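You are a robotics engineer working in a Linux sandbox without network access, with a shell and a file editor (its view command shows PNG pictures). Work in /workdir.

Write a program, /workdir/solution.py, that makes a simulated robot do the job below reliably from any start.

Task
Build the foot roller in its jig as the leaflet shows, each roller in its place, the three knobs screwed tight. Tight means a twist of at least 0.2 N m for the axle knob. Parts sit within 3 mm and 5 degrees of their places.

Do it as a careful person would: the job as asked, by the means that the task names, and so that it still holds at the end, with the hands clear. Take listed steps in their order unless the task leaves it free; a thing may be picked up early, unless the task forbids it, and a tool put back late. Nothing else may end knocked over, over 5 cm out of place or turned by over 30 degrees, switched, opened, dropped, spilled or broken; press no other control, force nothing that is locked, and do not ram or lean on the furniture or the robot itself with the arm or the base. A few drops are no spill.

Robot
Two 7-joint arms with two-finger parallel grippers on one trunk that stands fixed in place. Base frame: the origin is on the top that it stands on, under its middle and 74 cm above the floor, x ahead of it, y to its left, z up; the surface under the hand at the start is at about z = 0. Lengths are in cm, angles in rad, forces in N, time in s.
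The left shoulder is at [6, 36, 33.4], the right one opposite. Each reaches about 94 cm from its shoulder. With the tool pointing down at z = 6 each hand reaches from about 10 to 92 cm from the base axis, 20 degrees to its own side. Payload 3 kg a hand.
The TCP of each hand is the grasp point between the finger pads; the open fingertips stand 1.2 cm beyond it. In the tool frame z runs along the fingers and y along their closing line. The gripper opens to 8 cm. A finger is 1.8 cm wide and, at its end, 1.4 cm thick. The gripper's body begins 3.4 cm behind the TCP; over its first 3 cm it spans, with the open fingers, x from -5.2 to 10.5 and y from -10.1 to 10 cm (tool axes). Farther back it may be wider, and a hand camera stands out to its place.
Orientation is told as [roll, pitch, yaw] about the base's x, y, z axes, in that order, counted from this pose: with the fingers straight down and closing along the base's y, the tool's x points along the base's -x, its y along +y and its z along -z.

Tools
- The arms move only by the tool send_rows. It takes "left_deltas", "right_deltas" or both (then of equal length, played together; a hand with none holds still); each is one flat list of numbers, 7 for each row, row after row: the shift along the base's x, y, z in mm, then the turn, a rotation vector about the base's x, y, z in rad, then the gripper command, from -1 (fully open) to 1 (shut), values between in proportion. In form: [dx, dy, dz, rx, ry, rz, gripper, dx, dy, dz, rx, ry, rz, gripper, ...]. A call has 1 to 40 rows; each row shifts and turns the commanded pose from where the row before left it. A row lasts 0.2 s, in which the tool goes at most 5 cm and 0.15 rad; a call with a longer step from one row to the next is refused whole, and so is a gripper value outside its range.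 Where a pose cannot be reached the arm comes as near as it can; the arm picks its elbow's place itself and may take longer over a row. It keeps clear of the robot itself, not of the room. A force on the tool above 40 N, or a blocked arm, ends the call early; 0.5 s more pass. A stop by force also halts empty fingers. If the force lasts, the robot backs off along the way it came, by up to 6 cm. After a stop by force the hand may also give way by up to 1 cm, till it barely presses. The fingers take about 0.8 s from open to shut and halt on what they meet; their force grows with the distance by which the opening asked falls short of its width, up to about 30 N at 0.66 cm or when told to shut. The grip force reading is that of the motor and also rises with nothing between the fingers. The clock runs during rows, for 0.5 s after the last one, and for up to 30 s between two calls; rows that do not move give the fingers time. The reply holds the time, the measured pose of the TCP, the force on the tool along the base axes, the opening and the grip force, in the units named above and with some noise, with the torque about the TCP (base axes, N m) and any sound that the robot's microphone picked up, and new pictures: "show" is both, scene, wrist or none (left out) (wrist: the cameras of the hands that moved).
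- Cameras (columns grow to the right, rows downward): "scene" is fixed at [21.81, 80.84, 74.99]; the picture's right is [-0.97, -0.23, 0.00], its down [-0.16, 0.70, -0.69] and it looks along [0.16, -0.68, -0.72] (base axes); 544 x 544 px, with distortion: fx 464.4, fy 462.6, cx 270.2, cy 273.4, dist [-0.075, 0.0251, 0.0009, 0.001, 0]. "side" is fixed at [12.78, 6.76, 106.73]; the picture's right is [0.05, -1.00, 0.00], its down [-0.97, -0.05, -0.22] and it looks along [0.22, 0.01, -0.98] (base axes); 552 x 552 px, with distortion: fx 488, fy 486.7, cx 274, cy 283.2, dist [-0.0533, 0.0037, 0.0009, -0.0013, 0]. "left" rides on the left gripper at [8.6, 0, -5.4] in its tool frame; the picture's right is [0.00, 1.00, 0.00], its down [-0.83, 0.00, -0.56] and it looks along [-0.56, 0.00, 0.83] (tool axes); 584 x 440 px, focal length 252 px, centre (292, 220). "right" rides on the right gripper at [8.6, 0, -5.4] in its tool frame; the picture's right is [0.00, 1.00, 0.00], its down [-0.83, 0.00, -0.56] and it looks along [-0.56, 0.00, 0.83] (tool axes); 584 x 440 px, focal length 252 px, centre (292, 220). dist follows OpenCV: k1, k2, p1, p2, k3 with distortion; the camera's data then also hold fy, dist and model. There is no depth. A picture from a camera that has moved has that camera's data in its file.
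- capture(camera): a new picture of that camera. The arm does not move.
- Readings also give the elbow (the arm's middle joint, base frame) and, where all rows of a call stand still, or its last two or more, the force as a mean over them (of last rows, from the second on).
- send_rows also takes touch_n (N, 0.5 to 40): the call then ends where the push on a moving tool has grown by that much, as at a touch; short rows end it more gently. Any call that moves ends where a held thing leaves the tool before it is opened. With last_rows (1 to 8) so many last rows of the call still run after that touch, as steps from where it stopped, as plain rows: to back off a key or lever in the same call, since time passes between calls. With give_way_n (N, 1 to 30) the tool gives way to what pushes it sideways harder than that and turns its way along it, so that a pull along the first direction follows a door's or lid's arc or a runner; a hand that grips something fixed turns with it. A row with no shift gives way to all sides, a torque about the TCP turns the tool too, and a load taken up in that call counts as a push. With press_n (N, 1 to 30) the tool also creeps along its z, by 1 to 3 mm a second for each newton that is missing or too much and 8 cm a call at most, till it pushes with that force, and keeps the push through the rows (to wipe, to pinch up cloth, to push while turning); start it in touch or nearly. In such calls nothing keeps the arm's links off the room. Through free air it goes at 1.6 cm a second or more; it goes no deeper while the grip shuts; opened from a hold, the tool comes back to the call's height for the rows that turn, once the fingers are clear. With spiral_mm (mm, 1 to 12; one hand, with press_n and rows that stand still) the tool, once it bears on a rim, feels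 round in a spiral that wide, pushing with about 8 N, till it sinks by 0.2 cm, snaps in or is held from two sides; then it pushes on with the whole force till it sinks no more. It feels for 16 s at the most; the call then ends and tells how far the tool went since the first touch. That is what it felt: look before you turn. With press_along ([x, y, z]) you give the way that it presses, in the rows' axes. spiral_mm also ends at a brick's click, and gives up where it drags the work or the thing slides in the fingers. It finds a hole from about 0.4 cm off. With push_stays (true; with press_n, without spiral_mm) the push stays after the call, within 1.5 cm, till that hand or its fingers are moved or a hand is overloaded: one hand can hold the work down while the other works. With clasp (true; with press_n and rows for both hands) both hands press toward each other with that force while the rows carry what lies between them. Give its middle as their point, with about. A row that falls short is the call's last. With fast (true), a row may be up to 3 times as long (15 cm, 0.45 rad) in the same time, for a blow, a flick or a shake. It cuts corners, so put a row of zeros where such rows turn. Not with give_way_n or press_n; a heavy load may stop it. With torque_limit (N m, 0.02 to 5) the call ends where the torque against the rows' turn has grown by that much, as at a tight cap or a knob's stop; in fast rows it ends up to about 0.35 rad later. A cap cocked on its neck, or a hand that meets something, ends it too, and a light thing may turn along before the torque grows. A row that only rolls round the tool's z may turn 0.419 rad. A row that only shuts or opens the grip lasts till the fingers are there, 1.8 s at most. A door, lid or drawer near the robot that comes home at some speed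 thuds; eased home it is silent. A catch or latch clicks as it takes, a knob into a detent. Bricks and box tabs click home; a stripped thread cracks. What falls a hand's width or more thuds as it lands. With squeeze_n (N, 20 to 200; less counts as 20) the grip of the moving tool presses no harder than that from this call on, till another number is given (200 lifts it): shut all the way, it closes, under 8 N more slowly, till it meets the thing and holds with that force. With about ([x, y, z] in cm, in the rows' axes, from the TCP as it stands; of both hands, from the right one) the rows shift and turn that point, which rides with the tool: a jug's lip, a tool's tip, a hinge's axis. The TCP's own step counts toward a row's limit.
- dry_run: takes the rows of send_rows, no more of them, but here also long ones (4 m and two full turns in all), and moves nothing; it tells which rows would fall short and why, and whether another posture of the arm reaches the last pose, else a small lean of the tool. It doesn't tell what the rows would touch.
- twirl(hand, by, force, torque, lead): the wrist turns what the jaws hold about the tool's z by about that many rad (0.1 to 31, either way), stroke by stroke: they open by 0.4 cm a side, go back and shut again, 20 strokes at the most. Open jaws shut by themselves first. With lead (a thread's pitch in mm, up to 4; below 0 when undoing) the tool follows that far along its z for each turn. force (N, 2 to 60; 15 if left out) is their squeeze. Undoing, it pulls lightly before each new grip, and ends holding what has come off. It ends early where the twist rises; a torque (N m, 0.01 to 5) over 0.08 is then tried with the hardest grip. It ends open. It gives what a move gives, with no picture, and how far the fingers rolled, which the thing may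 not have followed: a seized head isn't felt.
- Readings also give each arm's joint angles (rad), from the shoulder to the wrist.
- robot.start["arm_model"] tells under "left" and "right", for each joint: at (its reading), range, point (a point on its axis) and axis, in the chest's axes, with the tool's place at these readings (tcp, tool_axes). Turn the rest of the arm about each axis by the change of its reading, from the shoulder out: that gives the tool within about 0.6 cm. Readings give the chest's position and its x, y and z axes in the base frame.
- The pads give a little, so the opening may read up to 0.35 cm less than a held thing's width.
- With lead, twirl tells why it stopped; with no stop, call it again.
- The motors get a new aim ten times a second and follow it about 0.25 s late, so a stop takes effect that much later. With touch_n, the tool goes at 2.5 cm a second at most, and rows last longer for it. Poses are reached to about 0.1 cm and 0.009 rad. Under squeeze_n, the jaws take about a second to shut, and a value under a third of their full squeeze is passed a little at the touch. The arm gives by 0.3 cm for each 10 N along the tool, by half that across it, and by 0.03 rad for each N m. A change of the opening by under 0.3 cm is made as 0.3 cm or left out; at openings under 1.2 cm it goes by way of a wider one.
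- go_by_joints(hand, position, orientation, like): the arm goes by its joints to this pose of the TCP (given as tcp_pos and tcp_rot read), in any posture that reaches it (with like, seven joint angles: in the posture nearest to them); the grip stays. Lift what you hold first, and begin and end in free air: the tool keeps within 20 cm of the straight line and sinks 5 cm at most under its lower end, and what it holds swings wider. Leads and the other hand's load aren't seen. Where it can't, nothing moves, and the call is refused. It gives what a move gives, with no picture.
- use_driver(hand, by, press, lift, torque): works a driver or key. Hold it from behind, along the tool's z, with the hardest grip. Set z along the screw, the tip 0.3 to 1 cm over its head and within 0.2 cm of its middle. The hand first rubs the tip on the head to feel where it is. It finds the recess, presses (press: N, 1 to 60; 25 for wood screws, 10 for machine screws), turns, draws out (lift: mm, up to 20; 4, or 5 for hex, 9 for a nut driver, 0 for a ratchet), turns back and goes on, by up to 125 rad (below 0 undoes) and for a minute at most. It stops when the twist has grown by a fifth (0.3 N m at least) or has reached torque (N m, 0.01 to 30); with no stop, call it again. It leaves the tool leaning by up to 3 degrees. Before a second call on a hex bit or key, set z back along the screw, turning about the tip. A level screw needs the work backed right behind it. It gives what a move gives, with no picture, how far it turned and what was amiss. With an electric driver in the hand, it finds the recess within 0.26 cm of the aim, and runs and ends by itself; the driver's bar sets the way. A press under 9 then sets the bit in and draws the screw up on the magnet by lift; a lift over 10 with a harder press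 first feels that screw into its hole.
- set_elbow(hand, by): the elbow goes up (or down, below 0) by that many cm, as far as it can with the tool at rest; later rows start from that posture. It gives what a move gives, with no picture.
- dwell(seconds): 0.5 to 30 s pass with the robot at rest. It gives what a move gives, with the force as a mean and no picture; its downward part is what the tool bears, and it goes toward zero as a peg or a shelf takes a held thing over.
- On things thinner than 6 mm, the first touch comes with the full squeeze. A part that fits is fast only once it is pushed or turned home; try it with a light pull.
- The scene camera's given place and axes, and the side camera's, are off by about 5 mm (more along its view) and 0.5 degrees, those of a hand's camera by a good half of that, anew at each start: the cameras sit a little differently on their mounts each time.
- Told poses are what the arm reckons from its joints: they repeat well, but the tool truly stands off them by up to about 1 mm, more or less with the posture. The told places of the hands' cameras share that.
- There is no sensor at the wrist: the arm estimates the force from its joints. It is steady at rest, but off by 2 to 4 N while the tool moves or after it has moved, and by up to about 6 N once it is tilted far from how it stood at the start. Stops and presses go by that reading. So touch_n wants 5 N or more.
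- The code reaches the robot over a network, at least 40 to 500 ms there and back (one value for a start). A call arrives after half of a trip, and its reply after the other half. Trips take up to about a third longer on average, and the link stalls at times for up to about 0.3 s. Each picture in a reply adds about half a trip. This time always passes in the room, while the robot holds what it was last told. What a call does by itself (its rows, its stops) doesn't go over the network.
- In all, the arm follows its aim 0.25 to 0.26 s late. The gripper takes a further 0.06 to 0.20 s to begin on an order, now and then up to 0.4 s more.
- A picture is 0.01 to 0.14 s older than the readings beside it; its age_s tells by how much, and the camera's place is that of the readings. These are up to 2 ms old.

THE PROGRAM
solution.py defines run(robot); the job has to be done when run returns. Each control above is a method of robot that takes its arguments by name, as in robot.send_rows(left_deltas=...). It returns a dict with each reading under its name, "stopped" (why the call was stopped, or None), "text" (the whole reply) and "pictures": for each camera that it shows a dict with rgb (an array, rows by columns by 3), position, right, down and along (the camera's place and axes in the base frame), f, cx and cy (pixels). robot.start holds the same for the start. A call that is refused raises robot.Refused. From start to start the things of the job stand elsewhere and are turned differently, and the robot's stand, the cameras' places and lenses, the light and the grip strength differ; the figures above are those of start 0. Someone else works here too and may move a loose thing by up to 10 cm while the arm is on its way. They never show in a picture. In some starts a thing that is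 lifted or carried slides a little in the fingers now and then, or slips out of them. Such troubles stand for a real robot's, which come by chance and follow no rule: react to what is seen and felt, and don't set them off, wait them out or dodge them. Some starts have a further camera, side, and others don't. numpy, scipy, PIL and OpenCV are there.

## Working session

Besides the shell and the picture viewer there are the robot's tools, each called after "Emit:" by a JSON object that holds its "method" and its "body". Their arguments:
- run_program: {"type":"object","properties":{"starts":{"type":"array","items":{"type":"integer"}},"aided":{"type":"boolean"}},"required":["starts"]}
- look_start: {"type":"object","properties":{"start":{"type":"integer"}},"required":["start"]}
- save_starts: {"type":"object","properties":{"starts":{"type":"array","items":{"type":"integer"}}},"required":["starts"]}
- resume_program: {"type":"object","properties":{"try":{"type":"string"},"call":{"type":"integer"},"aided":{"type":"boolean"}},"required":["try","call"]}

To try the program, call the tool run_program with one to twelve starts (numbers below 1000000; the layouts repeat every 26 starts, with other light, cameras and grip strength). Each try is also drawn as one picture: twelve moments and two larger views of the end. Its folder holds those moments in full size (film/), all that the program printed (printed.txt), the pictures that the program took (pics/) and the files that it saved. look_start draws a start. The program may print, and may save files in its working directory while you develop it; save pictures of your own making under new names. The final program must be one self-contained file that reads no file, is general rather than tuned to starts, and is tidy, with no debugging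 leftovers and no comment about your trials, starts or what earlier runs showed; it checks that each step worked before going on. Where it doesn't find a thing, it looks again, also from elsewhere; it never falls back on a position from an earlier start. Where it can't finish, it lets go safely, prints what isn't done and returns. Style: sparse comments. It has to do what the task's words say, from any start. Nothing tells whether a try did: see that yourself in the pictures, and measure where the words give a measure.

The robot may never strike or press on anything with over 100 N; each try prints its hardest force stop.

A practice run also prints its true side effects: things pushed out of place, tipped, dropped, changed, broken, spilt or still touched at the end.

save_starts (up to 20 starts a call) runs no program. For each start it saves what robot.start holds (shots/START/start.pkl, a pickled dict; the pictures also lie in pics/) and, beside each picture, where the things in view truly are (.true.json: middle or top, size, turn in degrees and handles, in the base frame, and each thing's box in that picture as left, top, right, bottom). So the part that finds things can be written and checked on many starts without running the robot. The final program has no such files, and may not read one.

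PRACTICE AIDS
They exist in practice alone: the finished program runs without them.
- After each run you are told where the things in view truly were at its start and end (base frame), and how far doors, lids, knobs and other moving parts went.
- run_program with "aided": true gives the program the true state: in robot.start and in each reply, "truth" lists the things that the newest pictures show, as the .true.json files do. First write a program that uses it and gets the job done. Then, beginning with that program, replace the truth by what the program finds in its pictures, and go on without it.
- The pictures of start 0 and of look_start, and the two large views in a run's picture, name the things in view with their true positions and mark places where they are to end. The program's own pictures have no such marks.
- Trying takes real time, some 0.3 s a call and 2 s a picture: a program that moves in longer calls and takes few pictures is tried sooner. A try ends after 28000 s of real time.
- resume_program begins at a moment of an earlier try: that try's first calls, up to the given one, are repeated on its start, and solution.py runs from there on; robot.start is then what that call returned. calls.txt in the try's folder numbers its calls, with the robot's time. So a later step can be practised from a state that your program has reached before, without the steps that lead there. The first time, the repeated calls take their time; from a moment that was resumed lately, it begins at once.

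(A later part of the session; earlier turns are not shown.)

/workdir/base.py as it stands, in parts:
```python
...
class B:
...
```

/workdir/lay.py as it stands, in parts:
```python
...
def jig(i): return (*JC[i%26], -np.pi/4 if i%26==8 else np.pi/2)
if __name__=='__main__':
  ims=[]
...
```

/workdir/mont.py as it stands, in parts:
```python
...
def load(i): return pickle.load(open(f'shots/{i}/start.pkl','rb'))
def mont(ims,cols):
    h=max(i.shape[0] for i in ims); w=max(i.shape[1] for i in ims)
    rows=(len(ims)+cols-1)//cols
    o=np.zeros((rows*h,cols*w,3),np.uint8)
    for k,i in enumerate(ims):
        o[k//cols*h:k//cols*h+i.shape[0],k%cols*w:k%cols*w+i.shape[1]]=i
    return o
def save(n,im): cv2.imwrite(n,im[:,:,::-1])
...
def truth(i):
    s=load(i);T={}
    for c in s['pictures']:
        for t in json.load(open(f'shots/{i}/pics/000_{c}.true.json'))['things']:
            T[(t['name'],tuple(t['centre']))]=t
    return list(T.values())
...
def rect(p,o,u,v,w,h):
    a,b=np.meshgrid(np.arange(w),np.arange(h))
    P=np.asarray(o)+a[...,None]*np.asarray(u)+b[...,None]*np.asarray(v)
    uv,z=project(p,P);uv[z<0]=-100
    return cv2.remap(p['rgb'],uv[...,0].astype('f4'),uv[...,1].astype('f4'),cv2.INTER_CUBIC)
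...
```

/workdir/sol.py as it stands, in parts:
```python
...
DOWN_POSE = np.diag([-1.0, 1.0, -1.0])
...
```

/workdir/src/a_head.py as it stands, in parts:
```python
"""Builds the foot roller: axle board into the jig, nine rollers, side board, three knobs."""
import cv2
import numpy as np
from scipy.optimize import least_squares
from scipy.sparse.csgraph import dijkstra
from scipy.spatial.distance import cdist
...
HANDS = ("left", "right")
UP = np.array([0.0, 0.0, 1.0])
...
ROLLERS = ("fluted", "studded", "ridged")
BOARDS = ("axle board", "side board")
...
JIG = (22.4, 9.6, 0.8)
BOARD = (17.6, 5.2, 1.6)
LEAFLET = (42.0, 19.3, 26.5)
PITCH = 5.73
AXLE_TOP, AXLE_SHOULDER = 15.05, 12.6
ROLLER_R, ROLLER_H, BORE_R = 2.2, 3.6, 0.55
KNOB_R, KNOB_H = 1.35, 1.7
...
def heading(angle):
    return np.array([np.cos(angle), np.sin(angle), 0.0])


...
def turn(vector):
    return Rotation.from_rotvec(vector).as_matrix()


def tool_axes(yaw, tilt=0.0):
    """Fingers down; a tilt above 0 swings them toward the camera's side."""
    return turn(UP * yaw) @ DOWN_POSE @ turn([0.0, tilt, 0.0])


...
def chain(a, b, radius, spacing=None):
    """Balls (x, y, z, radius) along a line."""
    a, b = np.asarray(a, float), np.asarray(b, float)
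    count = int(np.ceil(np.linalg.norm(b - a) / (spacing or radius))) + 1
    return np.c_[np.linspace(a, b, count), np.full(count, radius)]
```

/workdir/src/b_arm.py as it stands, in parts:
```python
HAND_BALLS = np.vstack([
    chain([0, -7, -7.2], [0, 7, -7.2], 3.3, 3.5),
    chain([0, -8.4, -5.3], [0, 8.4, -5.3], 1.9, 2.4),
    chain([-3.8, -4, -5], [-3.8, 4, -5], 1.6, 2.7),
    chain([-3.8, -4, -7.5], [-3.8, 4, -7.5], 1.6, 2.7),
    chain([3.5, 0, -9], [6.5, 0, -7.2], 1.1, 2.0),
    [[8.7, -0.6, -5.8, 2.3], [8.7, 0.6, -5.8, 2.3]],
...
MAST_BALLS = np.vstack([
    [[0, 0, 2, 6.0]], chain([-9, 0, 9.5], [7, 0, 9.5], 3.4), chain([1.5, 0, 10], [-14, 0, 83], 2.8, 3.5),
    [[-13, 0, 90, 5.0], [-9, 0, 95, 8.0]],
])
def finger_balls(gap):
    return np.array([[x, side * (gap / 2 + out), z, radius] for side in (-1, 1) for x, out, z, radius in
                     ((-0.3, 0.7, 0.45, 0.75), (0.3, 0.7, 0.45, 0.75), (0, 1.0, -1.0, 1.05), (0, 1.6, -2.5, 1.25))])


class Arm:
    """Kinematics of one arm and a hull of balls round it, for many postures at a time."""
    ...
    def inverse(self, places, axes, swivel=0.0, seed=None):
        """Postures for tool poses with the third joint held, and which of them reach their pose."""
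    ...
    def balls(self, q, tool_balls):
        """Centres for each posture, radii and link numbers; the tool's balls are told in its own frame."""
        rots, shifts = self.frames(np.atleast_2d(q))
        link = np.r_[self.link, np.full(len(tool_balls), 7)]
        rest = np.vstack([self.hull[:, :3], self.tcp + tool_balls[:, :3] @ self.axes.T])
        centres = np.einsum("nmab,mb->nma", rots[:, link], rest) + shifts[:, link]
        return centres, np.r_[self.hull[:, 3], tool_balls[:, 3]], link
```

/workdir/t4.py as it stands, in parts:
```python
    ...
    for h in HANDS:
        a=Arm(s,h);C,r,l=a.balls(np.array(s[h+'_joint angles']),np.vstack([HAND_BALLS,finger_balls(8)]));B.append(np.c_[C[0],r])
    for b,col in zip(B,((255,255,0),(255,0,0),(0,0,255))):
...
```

View /workdir/v/a.png

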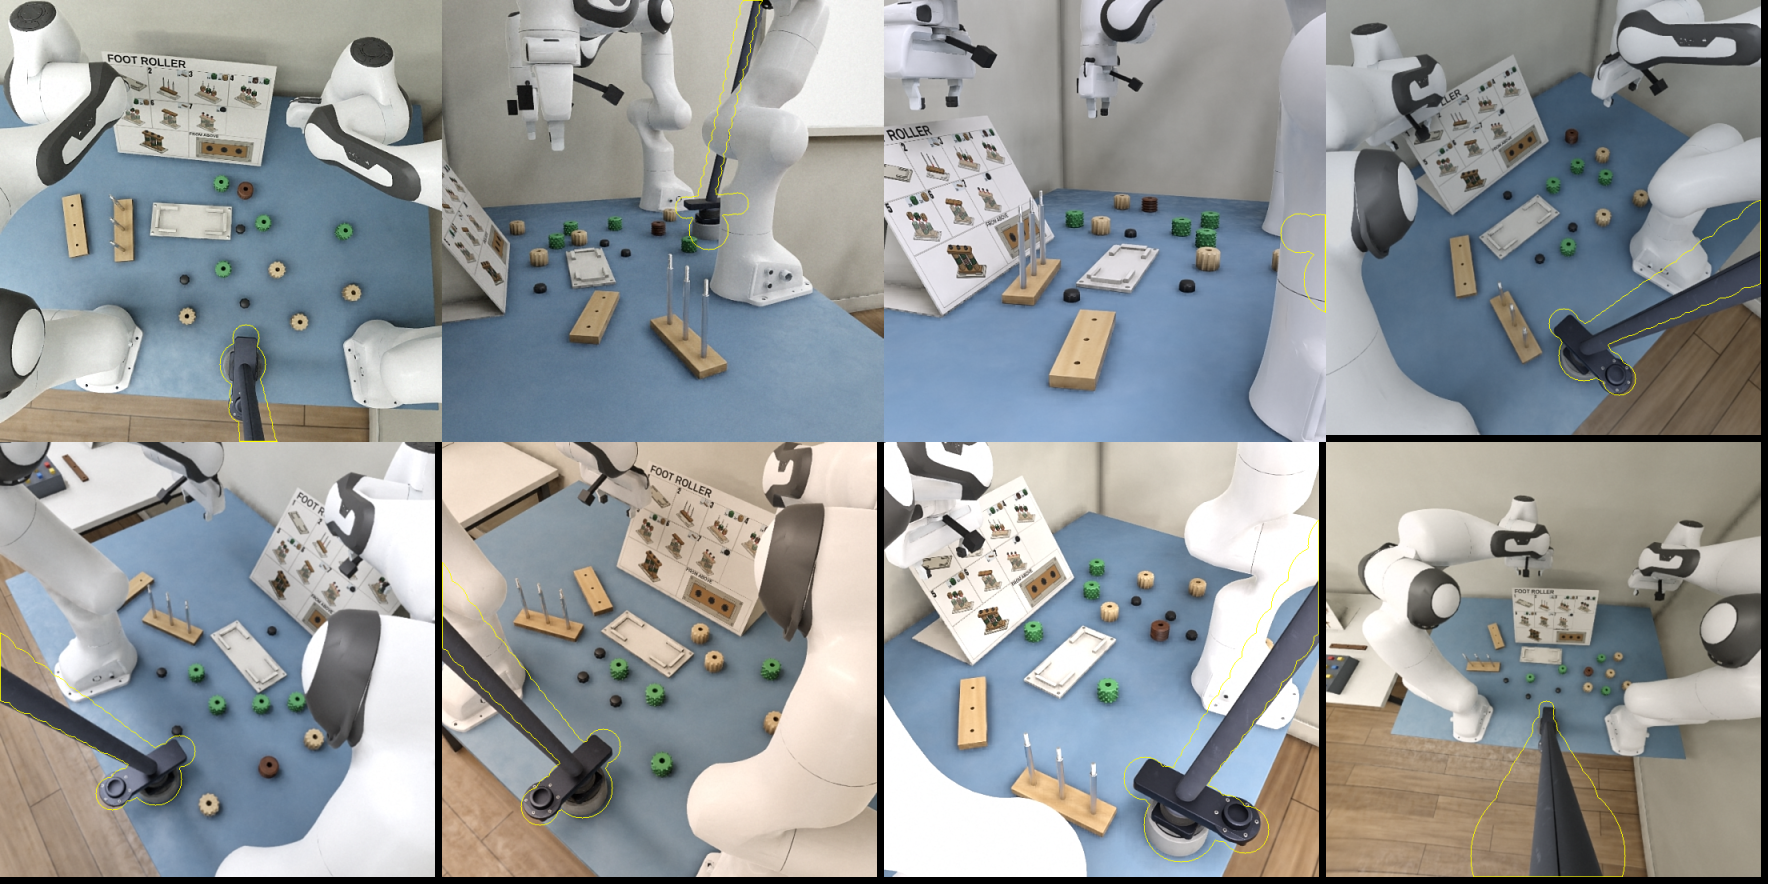

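```bash
cd /workdir && python - <<'E'
import re
s=open('src/b_arm.py').read()
s=s.replace("""    chain([-3.8, -4, -5], [-3.8, 4, -5], 1.6, 2.7),
    chain([-3.8, -4, -7.5], [-3.8, 4, -7.5], 1.6, 2.7),
""","""    chain([-3.8, -4, -4.9], [-3.8, 4, -4.9], 1.7, 2.0),
    chain([-3.8, -4, -7.3], [-3.8, 4, -7.3], 1.8, 2.7),
""")
s=s.replace("chain([1.5, 0, 10], [-14, 0, 83], 2.8, 3.5)","chain([0.8, 0, 10], [-14.5, 0, 83], 3.0, 4.0)")
s=s.replace("""        centres = np.einsum("nmab,mb->nma", rots[:, link], rest) + shifts[:, link]
""","""        centres = np.concatenate([rest[link == k] @ rots[:, k].transpose(0, 2, 1) + shifts[:, k, None]
                                  for k in range(8)], 1)
""")
open('src/b_arm.py','w').write(s)
E
cat > src/c_room.py <<'E'
# Half length, half width, rounding and height of each outline.
OUTLINES = {"jig": (JIG[0] / 2, JIG[1] / 2, 0, 1.7), "knob": (0, 0, KNOB_R, KNOB_H),
            **{kind: (BOARD[0] / 2, BOARD[1] / 2, 0, BOARD[2]) for kind in BOARDS},
            **{kind: (0, 0, ROLLER_R, ROLLER_H) for kind in ROLLERS}}


class Thing:
    """A part or the jig. Its place is the middle of its foot; its own x runs along its length."""

    def __init__(self, kind, place, yaw=0.0):
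        self.kind, self.place, self.yaw = kind, np.array(place, float), yaw
        self.built = False

    @property
    def axes(self):
        return turn(UP * self.yaw)

    def prisms(self):
        (x, y, z), (*outline, height) = self.place, OUTLINES[self.kind]
        axles = [(x, y, self.yaw, PITCH, 0, 0.5, z + AXLE_TOP)] if self.kind == "axle board" else []
        return [(x, y, self.yaw, *outline, z + height)] + axles

    def balls(self):
        """A hull in its own frame."""
        if self.kind in ROLLERS:
            return np.array([[0, 0, 1.2, 2.3], [0, 0, 2.4, 2.3]])
        if self.kind == "knob":
            return np.array([[0, 0, 0.85, 1.5]])
        hull = [chain([-7.7, y, 0.8], [7.7, y, 0.8], 1.4, 2.0) for y in (-1.4, 1.4)]
        if self.kind == "axle board":
            hull += [chain([x, 0, 3], [x, 0, AXLE_TOP - 0.7], 0.8, 2.0) for x in (-PITCH, PITCH)]
        return np.vstack(hull)


class Room:
    """What the arms have to keep clear of, beside the robot itself."""

    def __init__(self):
        self.things = []
        self.leaflet = None
        self.walls = np.zeros((0, 3))

    def distance(self, points, without=()):
        """From points to the nearest thing. Until the leaflet is found, it may stand anywhere."""
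        if self.leaflet is None:
            return points[:, 2] - LEAFLET[2] - 1.5
        width, depth, height = LEAFLET
        x, y, z = ((points - self.leaflet.place) @ self.leaflet.axes).T
        face = np.maximum((z * depth - y * height) / np.hypot(depth, height), np.maximum(y - depth, z - height))
        nearest = outside(np.abs(x) - width / 2, face)
        for x, y, yaw, length, width, rounding, top in (row for thing in self.things if thing not in without
                                                        for row in thing.prisms()):
            near = np.flatnonzero(points[:, 2] < top + 12)
            along, across, _ = np.abs((points[near] - [x, y, 0]) @ turn(UP * yaw)).T
            gap = outside(outside(along - length, across - width) - rounding, points[near, 2] - top)
            nearest[near] = np.minimum(nearest[near], gap)
        return nearest

    def wall_distance(self, points):
        return np.min(self.walls[:, 2] - points[..., :2] @ self.walls[:, :2].T, axis=-1, initial=99.0)


def outside(a, b):
    """Distance from a corner's solid, given the distances from its two faces."""
    return np.hypot(np.maximum(a, 0), np.maximum(b, 0)) + np.minimum(np.maximum(a, b), 0)


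def ball_gaps(centres, radii, others):
    """For each posture, the least gap between its balls and balls that stand still."""
    gaps = cdist(centres.reshape(-1, 3), others[:, :3]) - others[:, 3]
    return (gaps.min(1).reshape(centres.shape[:2]) - radii).min(1)


E
cat > src/d_plan.py <<'E'
JOINT_WEIGHT = np.array([1.0, 1.0, 0.9, 0.8, 0.4, 0.4, 0.25])
SWIVELS = (0.0, -0.5, 0.5, -1.0, 1.0)
BACK_OFF = np.array([0, 2, 4, 6.5, 9, 12, 15, 18, 21, 25, 29.0])
HOVER_Z = 19.5

# A straight way in along the fingers: its end, where it begins, and the postures on it.
Approach = namedtuple("Approach", "place axes hover postures cost")


class Planner:
    """Finds postures and paths for one arm that keep clear of the room and of the robot."""

    def __init__(self, arm, room):
        self.arm, self.room = arm, room
        self.other = self.other_foot = None
        bearing, radius, height, swivel = (grid.ravel() for grid in np.meshgrid(
            np.arange(-2.1, 2.11, 0.3), (33, 44, 56, 68), (25, 37, 48), (0, -0.8, 0.8)))
        places = arm.shoulder * [1, 1, 0] + np.c_[radius * np.cos(bearing), radius * np.sin(bearing), height]
        q, reached = arm.inverse(places, np.array([tool_axes(yaw) for yaw in bearing]), swivel)
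        rolls = np.linspace(arm.low[6] + 0.4, arm.high[6] - 0.4, 6)
        self.nodes = np.vstack([np.c_[q[reached, :6], np.full(reached.sum(), roll)] for roll in rolls])

    def slack(self, q, tool_balls, close=False, without=(), alone=False):
        """For each posture, the room that is left beyond the margins; they are narrow in close work."""
        centres, radii, link = self.arm.balls(q, tool_balls)
        tool, moving, outer = link == 7, link >= 3, link >= 5
        tips = np.r_[np.zeros(len(self.arm.link), bool), tool_balls[:, 2] > -3] if close else np.zeros_like(tool)
        margin = np.where(tips, 0.2, np.where(tool, 0.5, 1.0)) if close else np.full(len(link), 2.0)
        things = self.room.distance(centres[:, moving].reshape(-1, 3), without).reshape(len(centres), -1)
        limbs, girth = centres[:, link >= 2], radii[link >= 2]
        own = np.linalg.norm(centres[:, outer, None] - centres[:, None, (link == 1) | (link == 2)], axis=3)
        return np.min([
            (things - (radii + margin)[moving]).min(1),
            (centres[..., 2] - radii - margin)[:, moving & ~tips].min(1) - (0 if close else 3.0),
            (self.room.wall_distance(limbs) - girth).min(1) - 1.5,
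            ball_gaps(limbs, girth, MAST_BALLS) - (1.2 if close else 2.0),
            ball_gaps(limbs, girth, self.other_foot if alone else self.other) - (3.0 if close else 4.0),
            ball_gaps(centres[:, outer], radii[outer], self.arm.hull[self.arm.link == 0]) - 1.5,
            (own.min(2) - radii[outer]).min(1) - 6.3 - 3.0,
        ], axis=0)

    def approach(self, places, axes, tool_balls, near, without=(), costs=0.0):
        """The best of the given tool poses that can be come at in a straight line, or None."""
        places, costs = np.broadcast_to(places, (len(axes), 3)), np.broadcast_to(costs, len(axes))
        hulls = places[:, None] + tool_balls[:, :3] @ axes.transpose(0, 2, 1)
        gaps = self.room.distance(hulls.reshape(-1, 3), without).reshape(len(axes), -1) - tool_balls[:, 3]
        fits = np.flatnonzero(gaps.min(1) > 0.2)
        best = None
        for swivel in SWIVELS:
            if best is not None and best.cost < costs.min() + 2 * abs(swivel) + 1:
                break
            ways = {k: [] for k in fits}
            alive, q, least = fits, None, np.full(len(axes), 1.5)
            for back in BACK_OFF:
                if not len(alive):
                    break
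                at = places[alive] - back * axes[alive, :, 2]
                q, good = self.arm.inverse(at, axes[alive], swivel, q)
                least[alive] = np.minimum(least[alive], self.slack(q, tool_balls, True, without, alone=True))
                good &= (least[alive] > 0) & (np.minimum(q - self.arm.low, self.arm.high - q).min(1) > 0.06)
                free = good & (back >= 6) & (self.slack(q, tool_balls, without=without, alone=True) > 0)
                for k, posture, hover, is_free in zip(alive, q, at, free):
                    ways[k].append(posture)
                    cost = (costs[k] + 2 * abs(swivel) + 2 * (1.5 - least[k]) + 0.4 * max(0, HOVER_Z - hover[2])
                            + 0.15 * np.abs(posture - near).max())
                    if is_free and (best is None or cost < best.cost):
                        best = Approach(places[k], axes[k], hover, np.array(ways[k]), cost)
                good &= ~(free & (at[:, 2] >= HOVER_Z))
                alive, q = alive[good], q[good]
        return best

    def sweep(self, a, b):
        return np.linspace(a, b, 2 + int(np.abs((b - a) * JOINT_WEIGHT).sum() / 0.04))

    def path(self, start, goal, tool_balls, alone=False, barred=()):
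        """Postures from start to goal with clear straight joint moves between them, or None."""
        ends = np.minimum(self.slack(np.array([start, goal]), tool_balls, alone=alone), 0) - 0.3

        def clear(a, b):
            floor = min([-0.3] + [least for least, end in zip(ends, (start, goal))
                                  if np.array_equal(a, end) or np.array_equal(b, end)])
            if any(np.allclose(a, x, atol=0.05) and np.allclose(b, y, atol=0.05) for x, y in barred):
                return False
            return self.slack(self.sweep(a, b), tool_balls, alone=alone).min() >= floor

        if clear(start, goal):
            return [start, goal]
        nodes = np.vstack([start, goal, self.nodes[self.slack(self.nodes, tool_balls, alone=alone) > 0.5]])
        lengths = cdist(nodes * JOINT_WEIGHT, nodes * JOINT_WEIGHT)
        edges = np.zeros_like(lengths)
        for k, row in enumerate(lengths):
            nearest = np.argsort(row)[1:80 if k < 2 else 25]
            edges[k, nearest] = edges[nearest, k] = row[nearest] + 0.2
        checked = set()
        for _ in range(200):
            before = dijkstra(csr_matrix(edges), indices=1, return_predecessors=True)[1]
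            if before[0] < 0:
                return None
            route = [0]
            while route[-1] != 1:
                route.append(before[route[-1]])
            for a, b in zip(route, route[1:]):
                if (a, b) not in checked and not clear(nodes[a], nodes[b]):
                    edges[a, b] = edges[b, a] = 0
                    break
                checked.add((a, b))
            else:
                short = [0]
                while short[-1] < len(route) - 1:
                    here = short[-1]
                    short.append(next(k for k in range(len(route) - 1, here, -1)
                                      if k == here + 1 or clear(nodes[route[here]], nodes[route[k]])))
                return [nodes[route[k]] for k in short]
        return None


E
sed -i 's/^import cv2$/from collections import namedtuple\n\nimport cv2/; s/^from scipy.sparse.csgraph/from scipy.sparse import csr_matrix\nfrom scipy.sparse.csgraph/' src/a_head.py
cat > t5.py <<'E'
import time
from mont import load,truth; from lay import jig
from sol import *
def world(i):
    s=load(i);room=Room();x,y,a=jig(i);J=Thing('jig',[x,y,0],a);room.things.append(J)
    for t in truth(i):
        n=t['name'];c=np.array([*t['centre'][:2],0]);yaw=np.radians(t['yaw'])
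        if 'leaflet' in n:
            f=heading(yaw+np.pi/2)
            if f[0]<0: f=-f;yaw+=np.pi
            room.leaflet=Thing('leaflet',c-f*19.3/2,yaw)
        else: room.things.append(Thing({'axle knob':'knob'}.get(n,n.replace(' roller','')),c,yaw))
    f=heading(a-np.pi/2)
    if f[0]<0:f=-f
    r=np.array([f[1],-f[0],0])
    room.walls=np.array([[*f[:2],f@J.place+39],[*r[:2],r@J.place+67]])
    P={h:Planner(Arm(s,h),room) for h in HANDS}
    for h,o in (HANDS,HANDS[::-1]):
        a=P[o].arm;P[h].other_foot=P[h].other=np.vstack([a.hull[a.link==0],[[*a.shoulder,12]]])
    return s,room,J,P
GR={'knob':(1.5,4.8),'axle board':(13,3.5),'side board':(1.45,7),**{k:(2.7,6.2) for k in ROLLERS}}
def grasp(p,t,tilts,near):
    z,gap=GR[t.kind];yaws=t.yaw+np.arange(2)*np.pi if t.kind in BOARDS else np.arange(24)*np.pi/12
    ax=np.array([tool_axes(y,k) for k in tilts for y in yaws]);c=np.repeat(6*np.abs(tilts),len(yaws))
    return p.approach(t.place+UP*z,ax,np.vstack([HAND_BALLS,finger_balls(gap)]),near,[t],c)
if __name__=='__main__':
  for i in range(26):
    t0=time.time();s,room,J,P=world(i);out=[]
    ab=[t for t in room.things if t.kind=='axle board'][0]
    for t in [ab]+[t for t in room.things if t not in(ab,J)]:
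        g={h:grasp(P[h],t,[0],np.array(s[h+'_joint angles'])) for h in HANDS}
        if not any(v and v.cost<2.5 for v in g.values()):
            g2={h:grasp(P[h],t,[-.3,.25,.45,.65,.85],np.array(s[h+'_joint angles'])) for h in HANDS}
            f=lambda v:None if v is None else (round(v.cost,1),round(np.arccos(-v.axes[2,2]),2),round(v.postures[0][2],1),round(v.hover[2]))
            out.append(f"   {t.kind} {t.place[:2]} {[f(v) for v in g.values()]} {[f(v) for v in g2.values()]}".replace('np.float64',''))
        if t is ab:
            ab.place=J.place+UP*.8;ab.yaw=J.yaw
    pl={h:P[h].approach(J.place+UP*13,np.array([tool_axes(J.yaw+k) for k in(0,np.pi)]),np.vstack([HAND_BALLS,finger_balls(6)]),np.array(s[h+'_joint angles']),[ab]) for h in HANDS}
    print(i,round(time.time()-t0,1),[v and round(float(v.cost),1) for v in pl.values()]);[print(o) for o in out]
E
cat src/*.py > sol.py; python t5.py
```

```text
0 3.5 [0.1, 0.1]
   side board [34.3 48.4] [((6.0), (0.0), (-0.5), 8), None] [((1.6), (0.25), (0.0), 22), None]
   fluted [ 19.8 -28.3] [None, None] [((2.2), (0.3), (0.0), 20), ((5.0), (0.65), (0.5), 23)]
   knob [15.6  0.1] [None, None] [((4.2), (0.3), (0.0), 22), ((4.2), (0.3), (0.0), 22)]
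1 3.7 [0.2, 0.1]
   studded [ 23.8 -36.7] [None, None] [((2.1), (0.3), (0.0), 20), ((4.0), (0.65), (0.0), 23)]
   fluted [ 29.2 -48.9] [None, None] [((7.0), (0.65), (0.5), 17), ((1.6), (0.25), (0.0), 20)]
   fluted [ 13.5 -20.3] [None, None] [((2.0), (0.3), (0.0), 20), ((4.0), (0.65), (0.0), 23)]
   knob [13.4 -4. ] [None, None] [None, None]
2 3.3 [0.2, 0.1]
   axle board [23.3 18.2] [None, ((3.1), (0.0), (1.0), 20)] [((4.0), (0.65), (0.0), 20), ((1.7), (0.25), (0.0), 22)]
   fluted [ 22.9 -32.8] [None, None] [((2.1), (0.3), (0.0), 20), ((4.0), (0.65), (0.0), 23)]
   knob [  5. -19.] [None, None] [((4.8), (0.3), (1.0), 22), ((6.2), (0.65), (0.0), 21)]
3 3.8 [0.2, 0.1]
   fluted [ 19.7 -46. ] [None, None] [None, ((4.0), (0.65), (0.0), 23)]
   fluted [ 11.8 -51.8] [None, None] [None, ((5.2), (0.65), (0.0), 23)]
   studded [ 32.3 -44.5] [None, None] [((2.0), (0.3), (0.0), 20), ((1.6), (0.25), (0.0), 20)]
   fluted [ 22.6 -32.5] [None, None] [((2.1), (0.3), (0.0), 20), ((4.0), (0.65), (0.0), 23)]
4 4.0 [0.1, 0.2]
   axle board [25.5 55.3] [None, None] [((2.8), (0.45), (0.0), 21), None]
   studded [10.  11.1] [((7.5), (0.0), (-1.0), 9), ((7.1), (0.0), (1.0), 9)] [((4.0), (0.65), (0.0), 23), ((2.8), (0.45), (0.0), 22)]
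   ridged [14.3 -4.9] [None, None] [((4.7), (0.3), (0.0), 20), ((6.1), (0.65), (0.0), 23)]
   fluted [  7.  -17.8] [None, None] [((2.9), (0.45), (0.0), 22), ((4.9), (0.65), (0.0), 23)]
5 3.7 [0.2, 0.1]
   axle board [14.3 17.6] [None, None] [((4.0), (0.65), (0.0), 20), ((2.0), (0.3), (0.0), 22)]
   studded [ 9.2 -9.7] [None, None] [((5.2), (0.65), (0.0), 23), ((5.1), (0.65), (0.0), 23)]
   studded [  9.  -19.4] [None, None] [((3.5), (0.3), (0.0), 20), ((7.8), (0.85), (0.0), 22)]
6 2.8 [0.2, 0.1]
   axle board [10.3 23.7] [None, None] [None, None]
   studded [ 24.  -33.6] [None, None] [((2.1), (0.3), (0.0), 20), ((5.2), (0.65), (0.0), 23)]
   fluted [45.3 -5.5] [None, None] [None, None]
7 3.4 [0.2, 0.1]
   axle board [25.4 38.7] [None, None] [None, ((7.0), (0.65), (1.0), 18)]
   ridged [ 51.9 -30. ] [None, ((2.9), (0.0), (0.0), 21)] [((1.8), (0.25), (0.0), 20), ((1.6), (0.25), (0.0), 20)]
   fluted [ 15.8 -19.8] [None, None] [((2.0), (0.3), (0.0), 20), ((4.8), (0.65), (0.0), 23)]
8 2.8 [0.1, 0.2]
   fluted [ 29.  -42.8] [None, ((6.5), (0.0), (1.0), 9)] [((1.7), (0.25), (0.0), 20), ((2.7), (0.45), (0.0), 22)]
   knob [13.8  8.7] [None, ((6.1), (0.0), (1.0), 14)] [((2.9), (0.25), (0.0), 22), ((2.5), (0.3), (0.0), 19)]
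9 3.8 [0.2, 0.3]
   ridged [ 25.1 -42.5] [None, None] [((2.3), (0.25), (0.0), 20), ((4.1), (0.65), (0.0), 23)]
   fluted [  2.5 -49.7] [None, None] [None, ((6.5), (0.85), (0.0), 22)]
   knob [ 18.5 -46.3] [None, None] [None, ((7.5), (0.65), (-1.0), 21)]
   knob [ 26.2 -50.6] [None, None] [None, ((1.7), (0.25), (0.0), 22)]
10 4.0 [0.1, 0.2]
   axle board [24.4 37.3] [None, None] [None, ((9.4), (0.85), (0.5), 21)]
   side board [35.7 41.2] [((6.0), (0.0), (-0.5), 8), None] [((1.7), (0.25), (0.0), 22), ((4.1), (0.3), (0.0), 22)]
   ridged [7.5 9. ] [None, None] [((8.1), (0.85), (0.0), 22), ((5.8), (0.65), (0.0), 26)]
   fluted [17.1 23.2] [None, None] [((4.0), (0.65), (0.0), 23), ((3.0), (0.3), (0.0), 20)]
   knob [ 9.  21.5] [None, None] [None, None]
11 2.9 [0.2, 0.2]
   axle board [26.5 28.8] [None, None] [None, ((7.1), (0.65), (-0.5), 25)]
   side board [35.6 47.6] [((4.7), (0.0), (0.0), 8), None] [((1.5), (0.25), (0.0), 22), None]
   fluted [ 24.1 -25.8] [None, None] [((1.7), (0.25), (0.0), 20), ((2.9), (0.45), (0.0), 22)]
12 4.3 [0.1, 0.2]
   axle board [25.5 35.8] [None, None] [((5.2), (0.85), (0.0), 21), None]
   side board [21.  54.9] [None, None] [((2.7), (0.45), (0.0), 20), None]
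   fluted [  6.5 -11.4] [((3.4), (0.0), (0.5), 18), None] [((6.2), (0.45), (0.0), 14), ((6.5), (0.85), (0.0), 22)]
   knob [15.3 24.2] [None, None] [None, None]
   knob [10.   7.7] [None, None] [None, ((7.4), (0.3), (1.0), 19)]
13 3.1 [0.2, 0.1]
   studded [ 25.1 -32.7] [None, None] [((2.1), (0.3), (0.0), 20), ((4.0), (0.65), (0.0), 23)]
   fluted [ 8.8 -6.9] [None, None] [((8.1), (0.85), (0.0), 22), ((8.0), (0.85), (0.0), 22)]
14 4.0 [0.2, 0.2]
   axle board [28.2 36. ] [None, None] [None, ((6.3), (0.65), (1.0), 20)]
   fluted [ 22.7 -38.3] [None, None] [((2.2), (0.3), (0.0), 20), ((5.1), (0.65), (0.0), 23)]
   studded [ 19.3 -27.3] [None, None] [((3.7), (0.3), (0.0), 20), None]
   knob [21.5 22.8] [None, None] [((2.8), (0.45), (0.0), 20), ((2.0), (0.25), (0.0), 22)]
   knob [14.  10.5] [None, ((2.8), (0.0), (1.0), 19)] [((4.6), (0.25), (0.0), 22), ((3.7), (0.25), (0.0), 22)]
15 3.1 [0.2, 0.1]
   axle board [17.7 27. ] [None, None] [None, None]
   ridged [ 15.9 -17.9] [None, None] [((1.6), (0.25), (0.0), 20), ((3.7), (0.45), (0.0), 22)]
   studded [ 31.2 -40.2] [None, ((6.5), (0.0), (1.0), 9)] [((1.7), (0.25), (0.0), 20), ((1.6), (0.25), (0.0), 20)]
16 3.0 [0.1, 0.1]
   axle board [26.8 41.8] [None, None] [((4.0), (0.65), (0.0), 20), None]
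   side board [21.3 21.6] [None, None] [None, None]
   ridged [ 14.6 -22.1] [None, None] [((3.2), (0.3), (0.0), 20), ((5.3), (0.65), (0.0), 23)]
   studded [ 24.1 -26. ] [None, None] [((1.7), (0.25), (0.0), 20), ((2.8), (0.45), (0.0), 22)]
17 4.0 [0.2, 0.2]
   axle board [27.1 51.2] [None, None] [((2.2), (0.3), (0.0), 22), None]
   studded [22.5 35.2] [None, None] [((4.0), (0.65), (0.0), 23), ((5.5), (0.3), (1.0), 20)]
   ridged [ 15.9 -19.3] [None, None] [((2.1), (0.3), (0.0), 20), ((4.0), (0.65), (0.0), 23)]
   fluted [11.4  4.9] [None, None] [None, None]
18 2.8 [0.2, 0.2]
   axle board [27.4 34.4] [None, None] [None, ((5.5), (0.85), (0.0), 21)]
   side board [47.4 14.3] [None, None] [None, None]
   ridged [ 16.1 -23.4] [None, None] [((3.7), (0.3), (0.0), 20), ((6.2), (0.65), (-0.5), 23)]
19 5.0 [0.2, 0.3]
   studded [ 12.1 -17.4] [None, None] [((2.0), (0.25), (0.0), 20), ((4.2), (0.65), (0.0), 23)]
   studded [ 25.8 -49.8] [None, ((6.5), (0.0), (1.0), 9)] [None, ((2.0), (0.3), (0.0), 20)]
   fluted [ 12.1 -50. ] [None, None] [None, ((6.6), (0.85), (0.0), 22)]
   studded [ 19.7 -61.3] [None, None] [None, ((1.8), (0.25), (0.0), 20)]
   fluted [ 35.9 -44.9] [None, None] [None, ((1.7), (0.25), (0.0), 20)]
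   knob [ 25.  -29.4] [None, None] [((1.6), (0.25), (0.0), 22), ((5.5), (0.65), (0.0), 21)]
20 2.9 [0.2, 0.1]
   axle board [27.3 41.9] [None, None] [((7.3), (0.85), (-1.0), 21), ((6.5), (0.65), (1.0), 20)]
   studded [ 12.6 -18.9] [None, None] [((2.0), (0.3), (0.0), 20), ((7.9), (0.65), (-0.5), 26)]
   knob [44.1 23.2] [None, None] [None, None]
21 4.8 [0.2, 0.1]
   axle board [17.  14.6] [None, None] [((4.0), (0.65), (0.0), 20), ((1.7), (0.25), (0.0), 22)]
   studded [  7.6 -10.3] [((4.3), (0.0), (0.5), 21), None] [((6.0), (0.45), (0.0), 16), None]
   ridged [ 14.3 -19.1] [None, None] [((2.6), (0.3), (0.0), 20), None]
   studded [ 20.9 -29.7] [None, None] [((4.5), (0.3), (0.0), 20), ((5.1), (0.65), (0.0), 23)]
   fluted [ 24.1 -52.4] [None, ((6.5), (0.0), (1.0), 9)] [None, ((2.2), (0.3), (0.0), 20)]
   knob [26.3 -4.7] [None, None] [((5.9), (0.3), (-0.5), 22), None]
   knob [ 24.  -37.4] [None, None] [((4.3), (0.3), (0.0), 22), ((5.4), (0.65), (0.0), 21)]
22 4.2 [0.2, 0.1]
   axle board [21.7 27.9] [None, None] [((5.2), (0.85), (0.0), 21), ((6.5), (0.85), (0.5), 21)]
   fluted [ 23.7 -28.3] [None, None] [((2.0), (0.3), (0.0), 20), ((4.1), (0.65), (0.0), 23)]
   fluted [17.   1.1] [None, None] [((2.2), (0.3), (0.0), 20), ((2.2), (0.3), (0.0), 20)]
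   studded [  5.3 -21.5] [None, None] [None, ((6.5), (0.85), (0.0), 22)]
   knob [10.3 17.4] [None, None] [((5.2), (0.65), (0.0), 21), ((2.0), (0.3), (0.0), 22)]
   knob [15. -6.] [None, None] [((2.6), (0.3), (0.0), 22), ((4.5), (0.3), (0.0), 16)]
23 3.9 [0.2, 0.3]
   fluted [ 24.2 -40.2] [None, None] [((3.9), (0.3), (0.0), 20), None]
   studded [ 11.6 -64.9] [None, None] [None, ((1.6), (0.25), (0.0), 20)]
   ridged [ 30.7 -40.5] [None, ((6.5), (0.0), (1.0), 9)] [((9.1), (0.25), (0.0), 9), ((2.1), (0.3), (0.0), 20)]
   fluted [ 19.6 -47.6] [None, None] [None, ((4.1), (0.65), (0.0), 23)]
   studded [ 22.6 -31.4] [None, None] [((2.3), (0.3), (0.0), 20), None]
   knob [ 16.8 -54.6] [None, None] [None, ((3.2), (0.45), (0.0), 20)]
24 3.3 [0.1, 0.2]
   axle board [22.1 35.8] [None, None] [None, None]
   fluted [12.8 -4.7] [None, None] [((7.3), (0.85), (0.0), 22), ((7.3), (0.85), (0.0), 22)]
25 2.8 [0.1, 0.1]
   axle board [26.9 36.5] [None, None] [((4.0), (0.65), (0.0), 20), None]
   studded [10.9  4.8] [None, None] [None, None]
   fluted [ 25.4 -28.6] [None, None] [((1.7), (0.25), (0.0), 20), ((3.0), (0.45), (0.0), 22)]
```

```bash
cd /workdir && cat > exp1.py <<'E'
def unrpy(R): return [float(x) for x in Rotation.from_matrix(R@DOWN_POSE).as_euler('xyz')]
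def run(robot):
    import pickle
    st=robot.start;arms={h:Arm(st,h) for h in HANDS};out=[]
    def jump(h,p,R,sw=0):
        q,ok=arms[h].inverse(np.array(p,float),R,sw)
        r=robot.go_by_joints(hand=h,position=[float(x) for x in p],orientation=unrpy(R),like=[float(x) for x in q[0]]);return r
    robot.send_rows(left_deltas=[0,0,40,0,0,0,-.5]*2,right_deltas=[0,0,40,0,0,0,-.5]*2)
    r=jump('right',[40,-36,40],tool_axes(0))
    r=jump('left',[35,5,36],tool_axes(0));p0=np.array([35,5,36.])
    def probe(name,a,b,yaw,tilt=0):
        a=np.array(a,float);b=np.array(b,float);R=tool_axes(yaw,tilt)
        rv=Rotation.from_matrix(R@tool_axes(0).T).as_rotvec()
        mid=np.array([a[0],a[1],36])
        rows=[*(mid-p0)*10,*rv,-.5]+[*(a-mid)*10,0,0,0,-.5]+[*(b-a)*10/36,0,0,0,-.5]*36
        d=robot.dry_run(left_deltas=[float(x) for x in rows]);out.append((name,a,b,R,d['text']))
        print(name,a,b,yaw,tilt,d['text'][:600].replace('\n',' | '))
    probe('pole',[22,0,30],[-6,0,30],np.pi/2)
    probe('pole2',[22,0,30],[-6,0,30],0)
    probe('bracket',[26,0,2.7],[8,0,2.7],np.pi)
    probe('bracket',[26,0,2.7],[8,0,2.7],-np.pi/2)
    probe('bracket side',[8,-18,2.7],[8,0,2.7],-np.pi/2)
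    probe('other base',[28,-24,2.7],[12,-33,2.7],-np.pi/2)
    probe('other base',[28,-24,2.7],[12,-33,2.7],-np.pi)
    probe('other base',[6,-14,2.7],[6,-32,2.7],-np.pi/2)
    probe('other col',[6,-10,18],[6,-32,18],-np.pi/2)
    probe('own',[40,36,2.7],[13,36,2.7],0)
    probe('own',[40,36,2.7],[13,36,2.7],0,.4)
    probe('own',[36,36,2.7],[13,36,2.7],0,.7)
    probe('own',[36,36,13],[13,36,13],0,.7)
    probe('table',[36,0,6],[36,0,-3],0)
    pickle.dump((r,out),open('log.pkl','wb'))
E
cat sol.py exp1.py > solution.py
```

```text
(no output)
```

Emit:
{"method": "run_program", "body": {"starts": [0]}}

```text
start 0: the program ran to its end; ended at 9 s after 17 calls; force stops 0; side effects: none; picture: runs/008_start0/film.png
truly, at the start (base frame, cm): axle board middle [33.8, 34.6, 7.5], turned -173.0 degrees; side board middle [34.3, 48.4, 0.8], turned 15.0 degrees; fluted roller middle [24.9, -8.1, 1.8], turned 139.0 degrees; studded roller middle [36.6, -26.4, 1.8], turned 96.0 degrees; fluted roller middle [19.8, -28.3, 1.8], turned 54.0 degrees; studded roller middle [37.7, -4.0, 1.8], turned 166.0 degrees; ridged roller middle [46.9, 1.3, 1.8], turned -2.0 degrees; studded roller middle [24.3, 6.3, 1.8], turned 34.0 degrees; fluted roller middle [11.4, 15.0, 1.8], turned 180.0 degrees; studded roller middle [48.5, 8.2, 1.8], turned 161.0 degrees; fluted roller middle [11.5, -14.3, 1.8], turned 163.0 degrees; axle knob middle [15.6, 0.1, 0.9], turned -144.0 degrees; axle knob middle [21.0, 16.7, 0.9], turned -109.0 degrees; axle knob middle [35.9, 2.2, 0.9], turned 163.0 degrees; foot roller leaflet middle [65.6, 17.6, 13.3], turned -93.0 degrees
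truly, at the end (base frame, cm): axle board middle [33.8, 34.6, 7.5], turned -173.0 degrees; side board middle [34.3, 48.4, 0.8], turned 15.0 degrees; fluted roller middle [24.9, -8.1, 1.8], turned 139.0 degrees; studded roller middle [36.6, -26.4, 1.8], turned 96.0 degrees; fluted roller middle [19.8, -28.3, 1.8], turned 54.0 degrees; studded roller middle [37.7, -4.0, 1.8], turned 166.0 degrees; ridged roller middle [46.9, 1.3, 1.8], turned -2.0 degrees; studded roller middle [24.3, 6.3, 1.8], turned 34.0 degrees; fluted roller middle [11.4, 15.0, 1.8], turned 180.0 degrees; studded roller middle [48.5, 8.2, 1.8], turned 161.0 degrees; fluted roller middle [11.5, -14.3, 1.8], turned 163.0 degrees; axle knob middle [15.6, 0.1, 0.9], turned -144.0 degrees; axle knob middle [21.0, 16.7, 0.9], turned -109.0 degrees; axle knob middle [35.9, 2.2, 0.9], turned 163.0 degrees; foot roller leaflet middle [65.6, 17.6, 13.3], turned -93.0 degrees
)
other base [ 28.  -24.    2.7] [ 12.  -33.    2.7] -1.5707963267948966 0 left hand would fall short: row 1, 2, 3, 4, 5, 6, 7, 8, 9, 10, 11, 12, 13, 14, 15, 16, 17, 18, 19, 20, 21, 22, 23, 24, 25, 26, 27, 28, 29, 30, 31, 32, 33, 34, 35, 36, 37, 38 (row 1: the arm would meet the other arm; short by 5.4 cm and 0.279 rad; no clear posture reaches the last pose from here)
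other base [ 28.  -24.    2.7] [ 12.  -33.    2.7] -3.141592653589793 0 left hand would fall short: row 1, 2, 3, 4, 5, 6, 7, 8, 9, 10, 11, 12, 13, 14, 15, 16, 17, 18, 19, 20, 21, 22, 23, 24, 25, 26, 27, 28, 29, 30, 31, 32, 33, 34, 35, 36, 37, 38 (row 1: the arm would meet the other arm; short by 5.4 cm and 0.576 rad; no clear posture reaches the last pose from here)
other base [  6.  -14.    2.7] [  6.  -32.    2.7] -1.5707963267948966 0 left hand would fall short: row 14, 15, 16, 17, 18, 19, 20, 21, 22, 23, 24, 25, 26, 27, 28, 29, 30, 31, 32, 33, 34, 35, 36, 37, 38 (row 14: the arm would meet the other arm; short by 0.7 cm and 0.0 rad; no clear posture reaches the last pose from here)
other col [  6. -10.  18.] [  6. -32.  18.] -1.5707963267948966 0 left hand would fall short: row 2, 3, 4, 5, 6, 7, 8, 9, 10, 11, 12, 13, 14, 15, 16, 17, 18, 19, 20, 21, 22, 23, 24, 25, 26, 27, 28, 29, 30, 31, 32, 33, 34, 35, 36, 37, 38 (row 2: the arm would meet the robot's body; short by 2.5 cm and 0.0 rad; no clear posture reaches the last pose from here)
own [40.  36.   2.7] [13.  36.   2.7] 0 0 left hand would fall short: row 20, 21, 22, 23, 24, 25, 26, 27, 28, 29, 30, 31, 32, 33, 34, 35, 36, 37, 38 (row 20: the arm would meet the robot's body; short by 0.7 cm and 0.0 rad; no clear posture reaches the last pose from here)
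own [40.  36.   2.7] [13.  36.   2.7] 0 0.4 left hand would fall short: row 25, 26, 27, 28, 29, 30, 31, 32, 33, 34, 35, 36, 37, 38 (row 25: the arm would meet the robot's body; short by 0.8 cm and 0.0 rad; no clear posture reaches the last pose from here)
own [36.  36.   2.7] [13.  36.   2.7] 0 0.7 left hand would fall short: row 27, 28, 29, 30, 31, 32, 33, 34, 35, 36, 37, 38 (row 27: the arm would meet the robot's body; short by 0.4 cm and 0.0 rad; no clear posture reaches the last pose from here)
own [36. 36. 13.] [13. 36. 13.] 0 0.7 left hand would fall short: row 29, 30, 31, 32, 33, 34, 35, 36, 37, 38 (row 29: the arm would meet the robot's body; short by 0.3 cm and 0.0 rad; no clear posture reaches the last pose from here)
table [36.  0.  6.] [36.  0. -3.] 0 0 every row is in reach
```

```bash
cd /workdir && cat runs/008_start0/printed.txt | sed -E 's/row ([0-9]+)(, [0-9]+)+/rows from \1/' | cut -c1-260 | head -8; python - <<'E'
import pickle,re
from mont import load
from sol import *
r,out=pickle.load(open('runs/008_start0/log.pkl','rb'));s=load(0);A=Arm(s,'left');B=Arm(s,'right')
tb=np.vstack([HAND_BALLS,finger_balls(6)])
C,rr,ll=B.balls(np.array(r['right_joint angles']),tb);O=np.c_[C[0],rr]
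for name,a,b,R,text in out:
    m=re.search(r'short: row (\d+)',text)
    if not m or int(m[1])<3: continue
    k=int(m[1])-3;p=a+(b-a)*k/36;q,ok=A.inverse(p,R);c,rad,l=A.balls(q,tb);c=c[0]
    D=cdist(c,c)-rad-rad[:,None]
    print(name,p.round(1),ok,q.round(2),'mast',(cdist(c,MAST_BALLS[:,:3])-MAST_BALLS[:,3]-rad[:,None]).min().round(1),'other',(cdist(c,O[:,:3])-O[:,3]-rad[:,None]).min().round(1))
    print('    ',[[float(D[l==i][:,l==j].min().round(1)) for j in range(4,8)] for i in range(3)])
E
```

```text
pole [22.  0. 30.] [-6.  0. 30.] 1.5707963267948966 0 left hand would fall short: rows from 11 (row 11: the arm would meet the robot's body; short by 1.1 cm and 0.0 rad; no clear posture reaches the last pose from here)
pole2 [22.  0. 30.] [-6.  0. 30.] 0 0 left hand would fall short: rows from 22 (row 22: the arm would meet the robot's body; short by 0.5 cm and 0.0 rad; no clear posture reaches the last pose from here)
bracket [26.   0.   2.7] [8.  0.  2.7] 3.141592653589793 0 left hand would fall short: rows from 1 (row 1: the arm would meet the robot's body; short by 4.0 cm and 1.222 rad; no clear posture reaches the last pose from here; it does with the tool turned by [-0
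bracket [26.   0.   2.7] [8.  0.  2.7] -1.5707963267948966 0 left hand would fall short: rows from 28 (row 28: the arm would meet the robot's body; short by 0.6 cm and 0.0 rad; no clear posture reaches the last pose from here)
bracket side [  8.  -18.    2.7] [8.  0.  2.7] -1.5707963267948966 0 left hand would fall short: rows from 2 (row 2: the arm would meet the other arm; short by 33.3 cm and 0.0 rad; no clear posture reaches the last pose from here)
other base [ 28.  -24.    2.7] [ 12.  -33.    2.7] -1.5707963267948966 0 left hand would fall short: rows from 1 (row 1: the arm would meet the other arm; short by 5.4 cm and 0.279 rad; no clear posture reaches the last pose from here)
other base [ 28.  -24.    2.7] [ 12.  -33.    2.7] -3.141592653589793 0 left hand would fall short: rows from 1 (row 1: the arm would meet the other arm; short by 5.4 cm and 0.576 rad; no clear posture reaches the last pose from here)
other base [  6.  -14.    2.7] [  6.  -32.    2.7] -1.5707963267948966 0 left hand would fall short: rows from 14 (row 14: the arm would meet the other arm; short by 0.7 cm and 0.0 rad; no clear posture reaches the last pose from here)
pole [15.8  0.  30. ] [ True] [[ 1.31 -0.51  0.    2.66 -0.    0.99 -3.41]] mast 6.7 other 14.3
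     [[26.3, 27.2, 29.9, 26.3], [18.4, 19.9, 27.1, 24.6], [6.4, 15.7, 30.0, 28.5]]
pole2 [ 7.2  0.  30. ] [ True] [[ 1.54 -0.55  0.    2.7  -0.    1.    1.54]] mast -1.7 other 13.0
     [[25.7, 26.2, 28.7, 21.4], [17.7, 19.0, 25.9, 19.6], [6.2, 15.2, 29.0, 23.7]]
bracket [13.5  0.   2.7] [ True] [[ 1.37  0.3   0.    2.78  0.    0.07 -0.2 ]] mast -6.1 other 20.0
     [[20.1, 16.8, 24.8, 18.4], [16.1, 17.0, 26.2, 29.0], [5.9, 13.9, 26.1, 32.9]]
other base [  6.  -19.5   2.7] [ True] [[ 1.57  0.57  0.    2.17 -0.    0.4   0.  ]] mast 2.9 other 0.8
     [[30.0, 32.5, 43.3, 36.4], [26.7, 30.2, 44.7, 44.4], [7.5, 20.7, 39.1, 44.3]]
own [27.2 36.   2.7] [False] [[-0.    0.08  0.    3.01 -0.   -0.18  0.  ]] mast 21.6 other 46.4
     [[16.9, 10.0, 18.6, 15.1], [11.5, 10.4, 17.8, 24.1], [4.9, 9.7, 18.7, 29.3]]
own [23.5 36.   2.7] [False] [[0.   0.08 0.   3.01 0.   0.36 0.  ]] mast 21.6 other 46.4
     [[16.9, 9.9, 15.2, 7.2], [11.5, 10.4, 19.9, 18.6], [4.9, 9.7, 21.9, 24.7]]
own [20.7 36.   2.7] [ True] [[0.   0.19 0.   2.98 0.   0.67 0.  ]] mast 21.6 other 46.4
     [[16.8, 10.1, 10.2, 2.5], [12.1, 11.3, 19.9, 15.2], [5.0, 10.2, 23.6, 21.6]]
own [19.4 36.  13. ] [False] [[ 0.   -0.38  0.    3.01  0.    1.14  0.  ]] mast 21.6 other 46.4
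     [[19.0, 13.6, 12.9, 4.9], [11.5, 10.4, 14.6, 7.6], [4.9, 9.7, 20.4, 14.5]]
```

```bash
cd /workdir && python - <<'E'
from mont import *
ims=[]
def grid(im,k):
    for x in range(0,im.shape[1],k*5): cv2.line(im,(x,0),(x,im.shape[0]),(255,255,0),1)
    for y in range(0,im.shape[0],k*5): cv2.line(im,(0,y),(im.shape[1],y),(255,255,0),1)
    return im
k=12
for i,c in ((0,'side'),(5,'side'),(16,'side'),(25,'side'),(9,'scene'),(12,'scene'),(3,'scene'),(38,'scene')):
    p=load(i)['pictures'][c]
    ims.append(grid(rect(p,[15,10,10],[0,-1/k,0],[-1/k,0,0],20*k,30*k),k))
for i,c in ((4,'side'),(1,'side'),(2,'side'),(14,'side'),(7,'side'),(24,'side')):
    p=load(i)['pictures'][c]
    ims.append(grid(rect(p,[15,0,30],[-1/k,0,0],[0,0,-1/k],20*k,30*k),k))
save('v/a.png',mont(ims,7))
E
```

```text
(no output)
```

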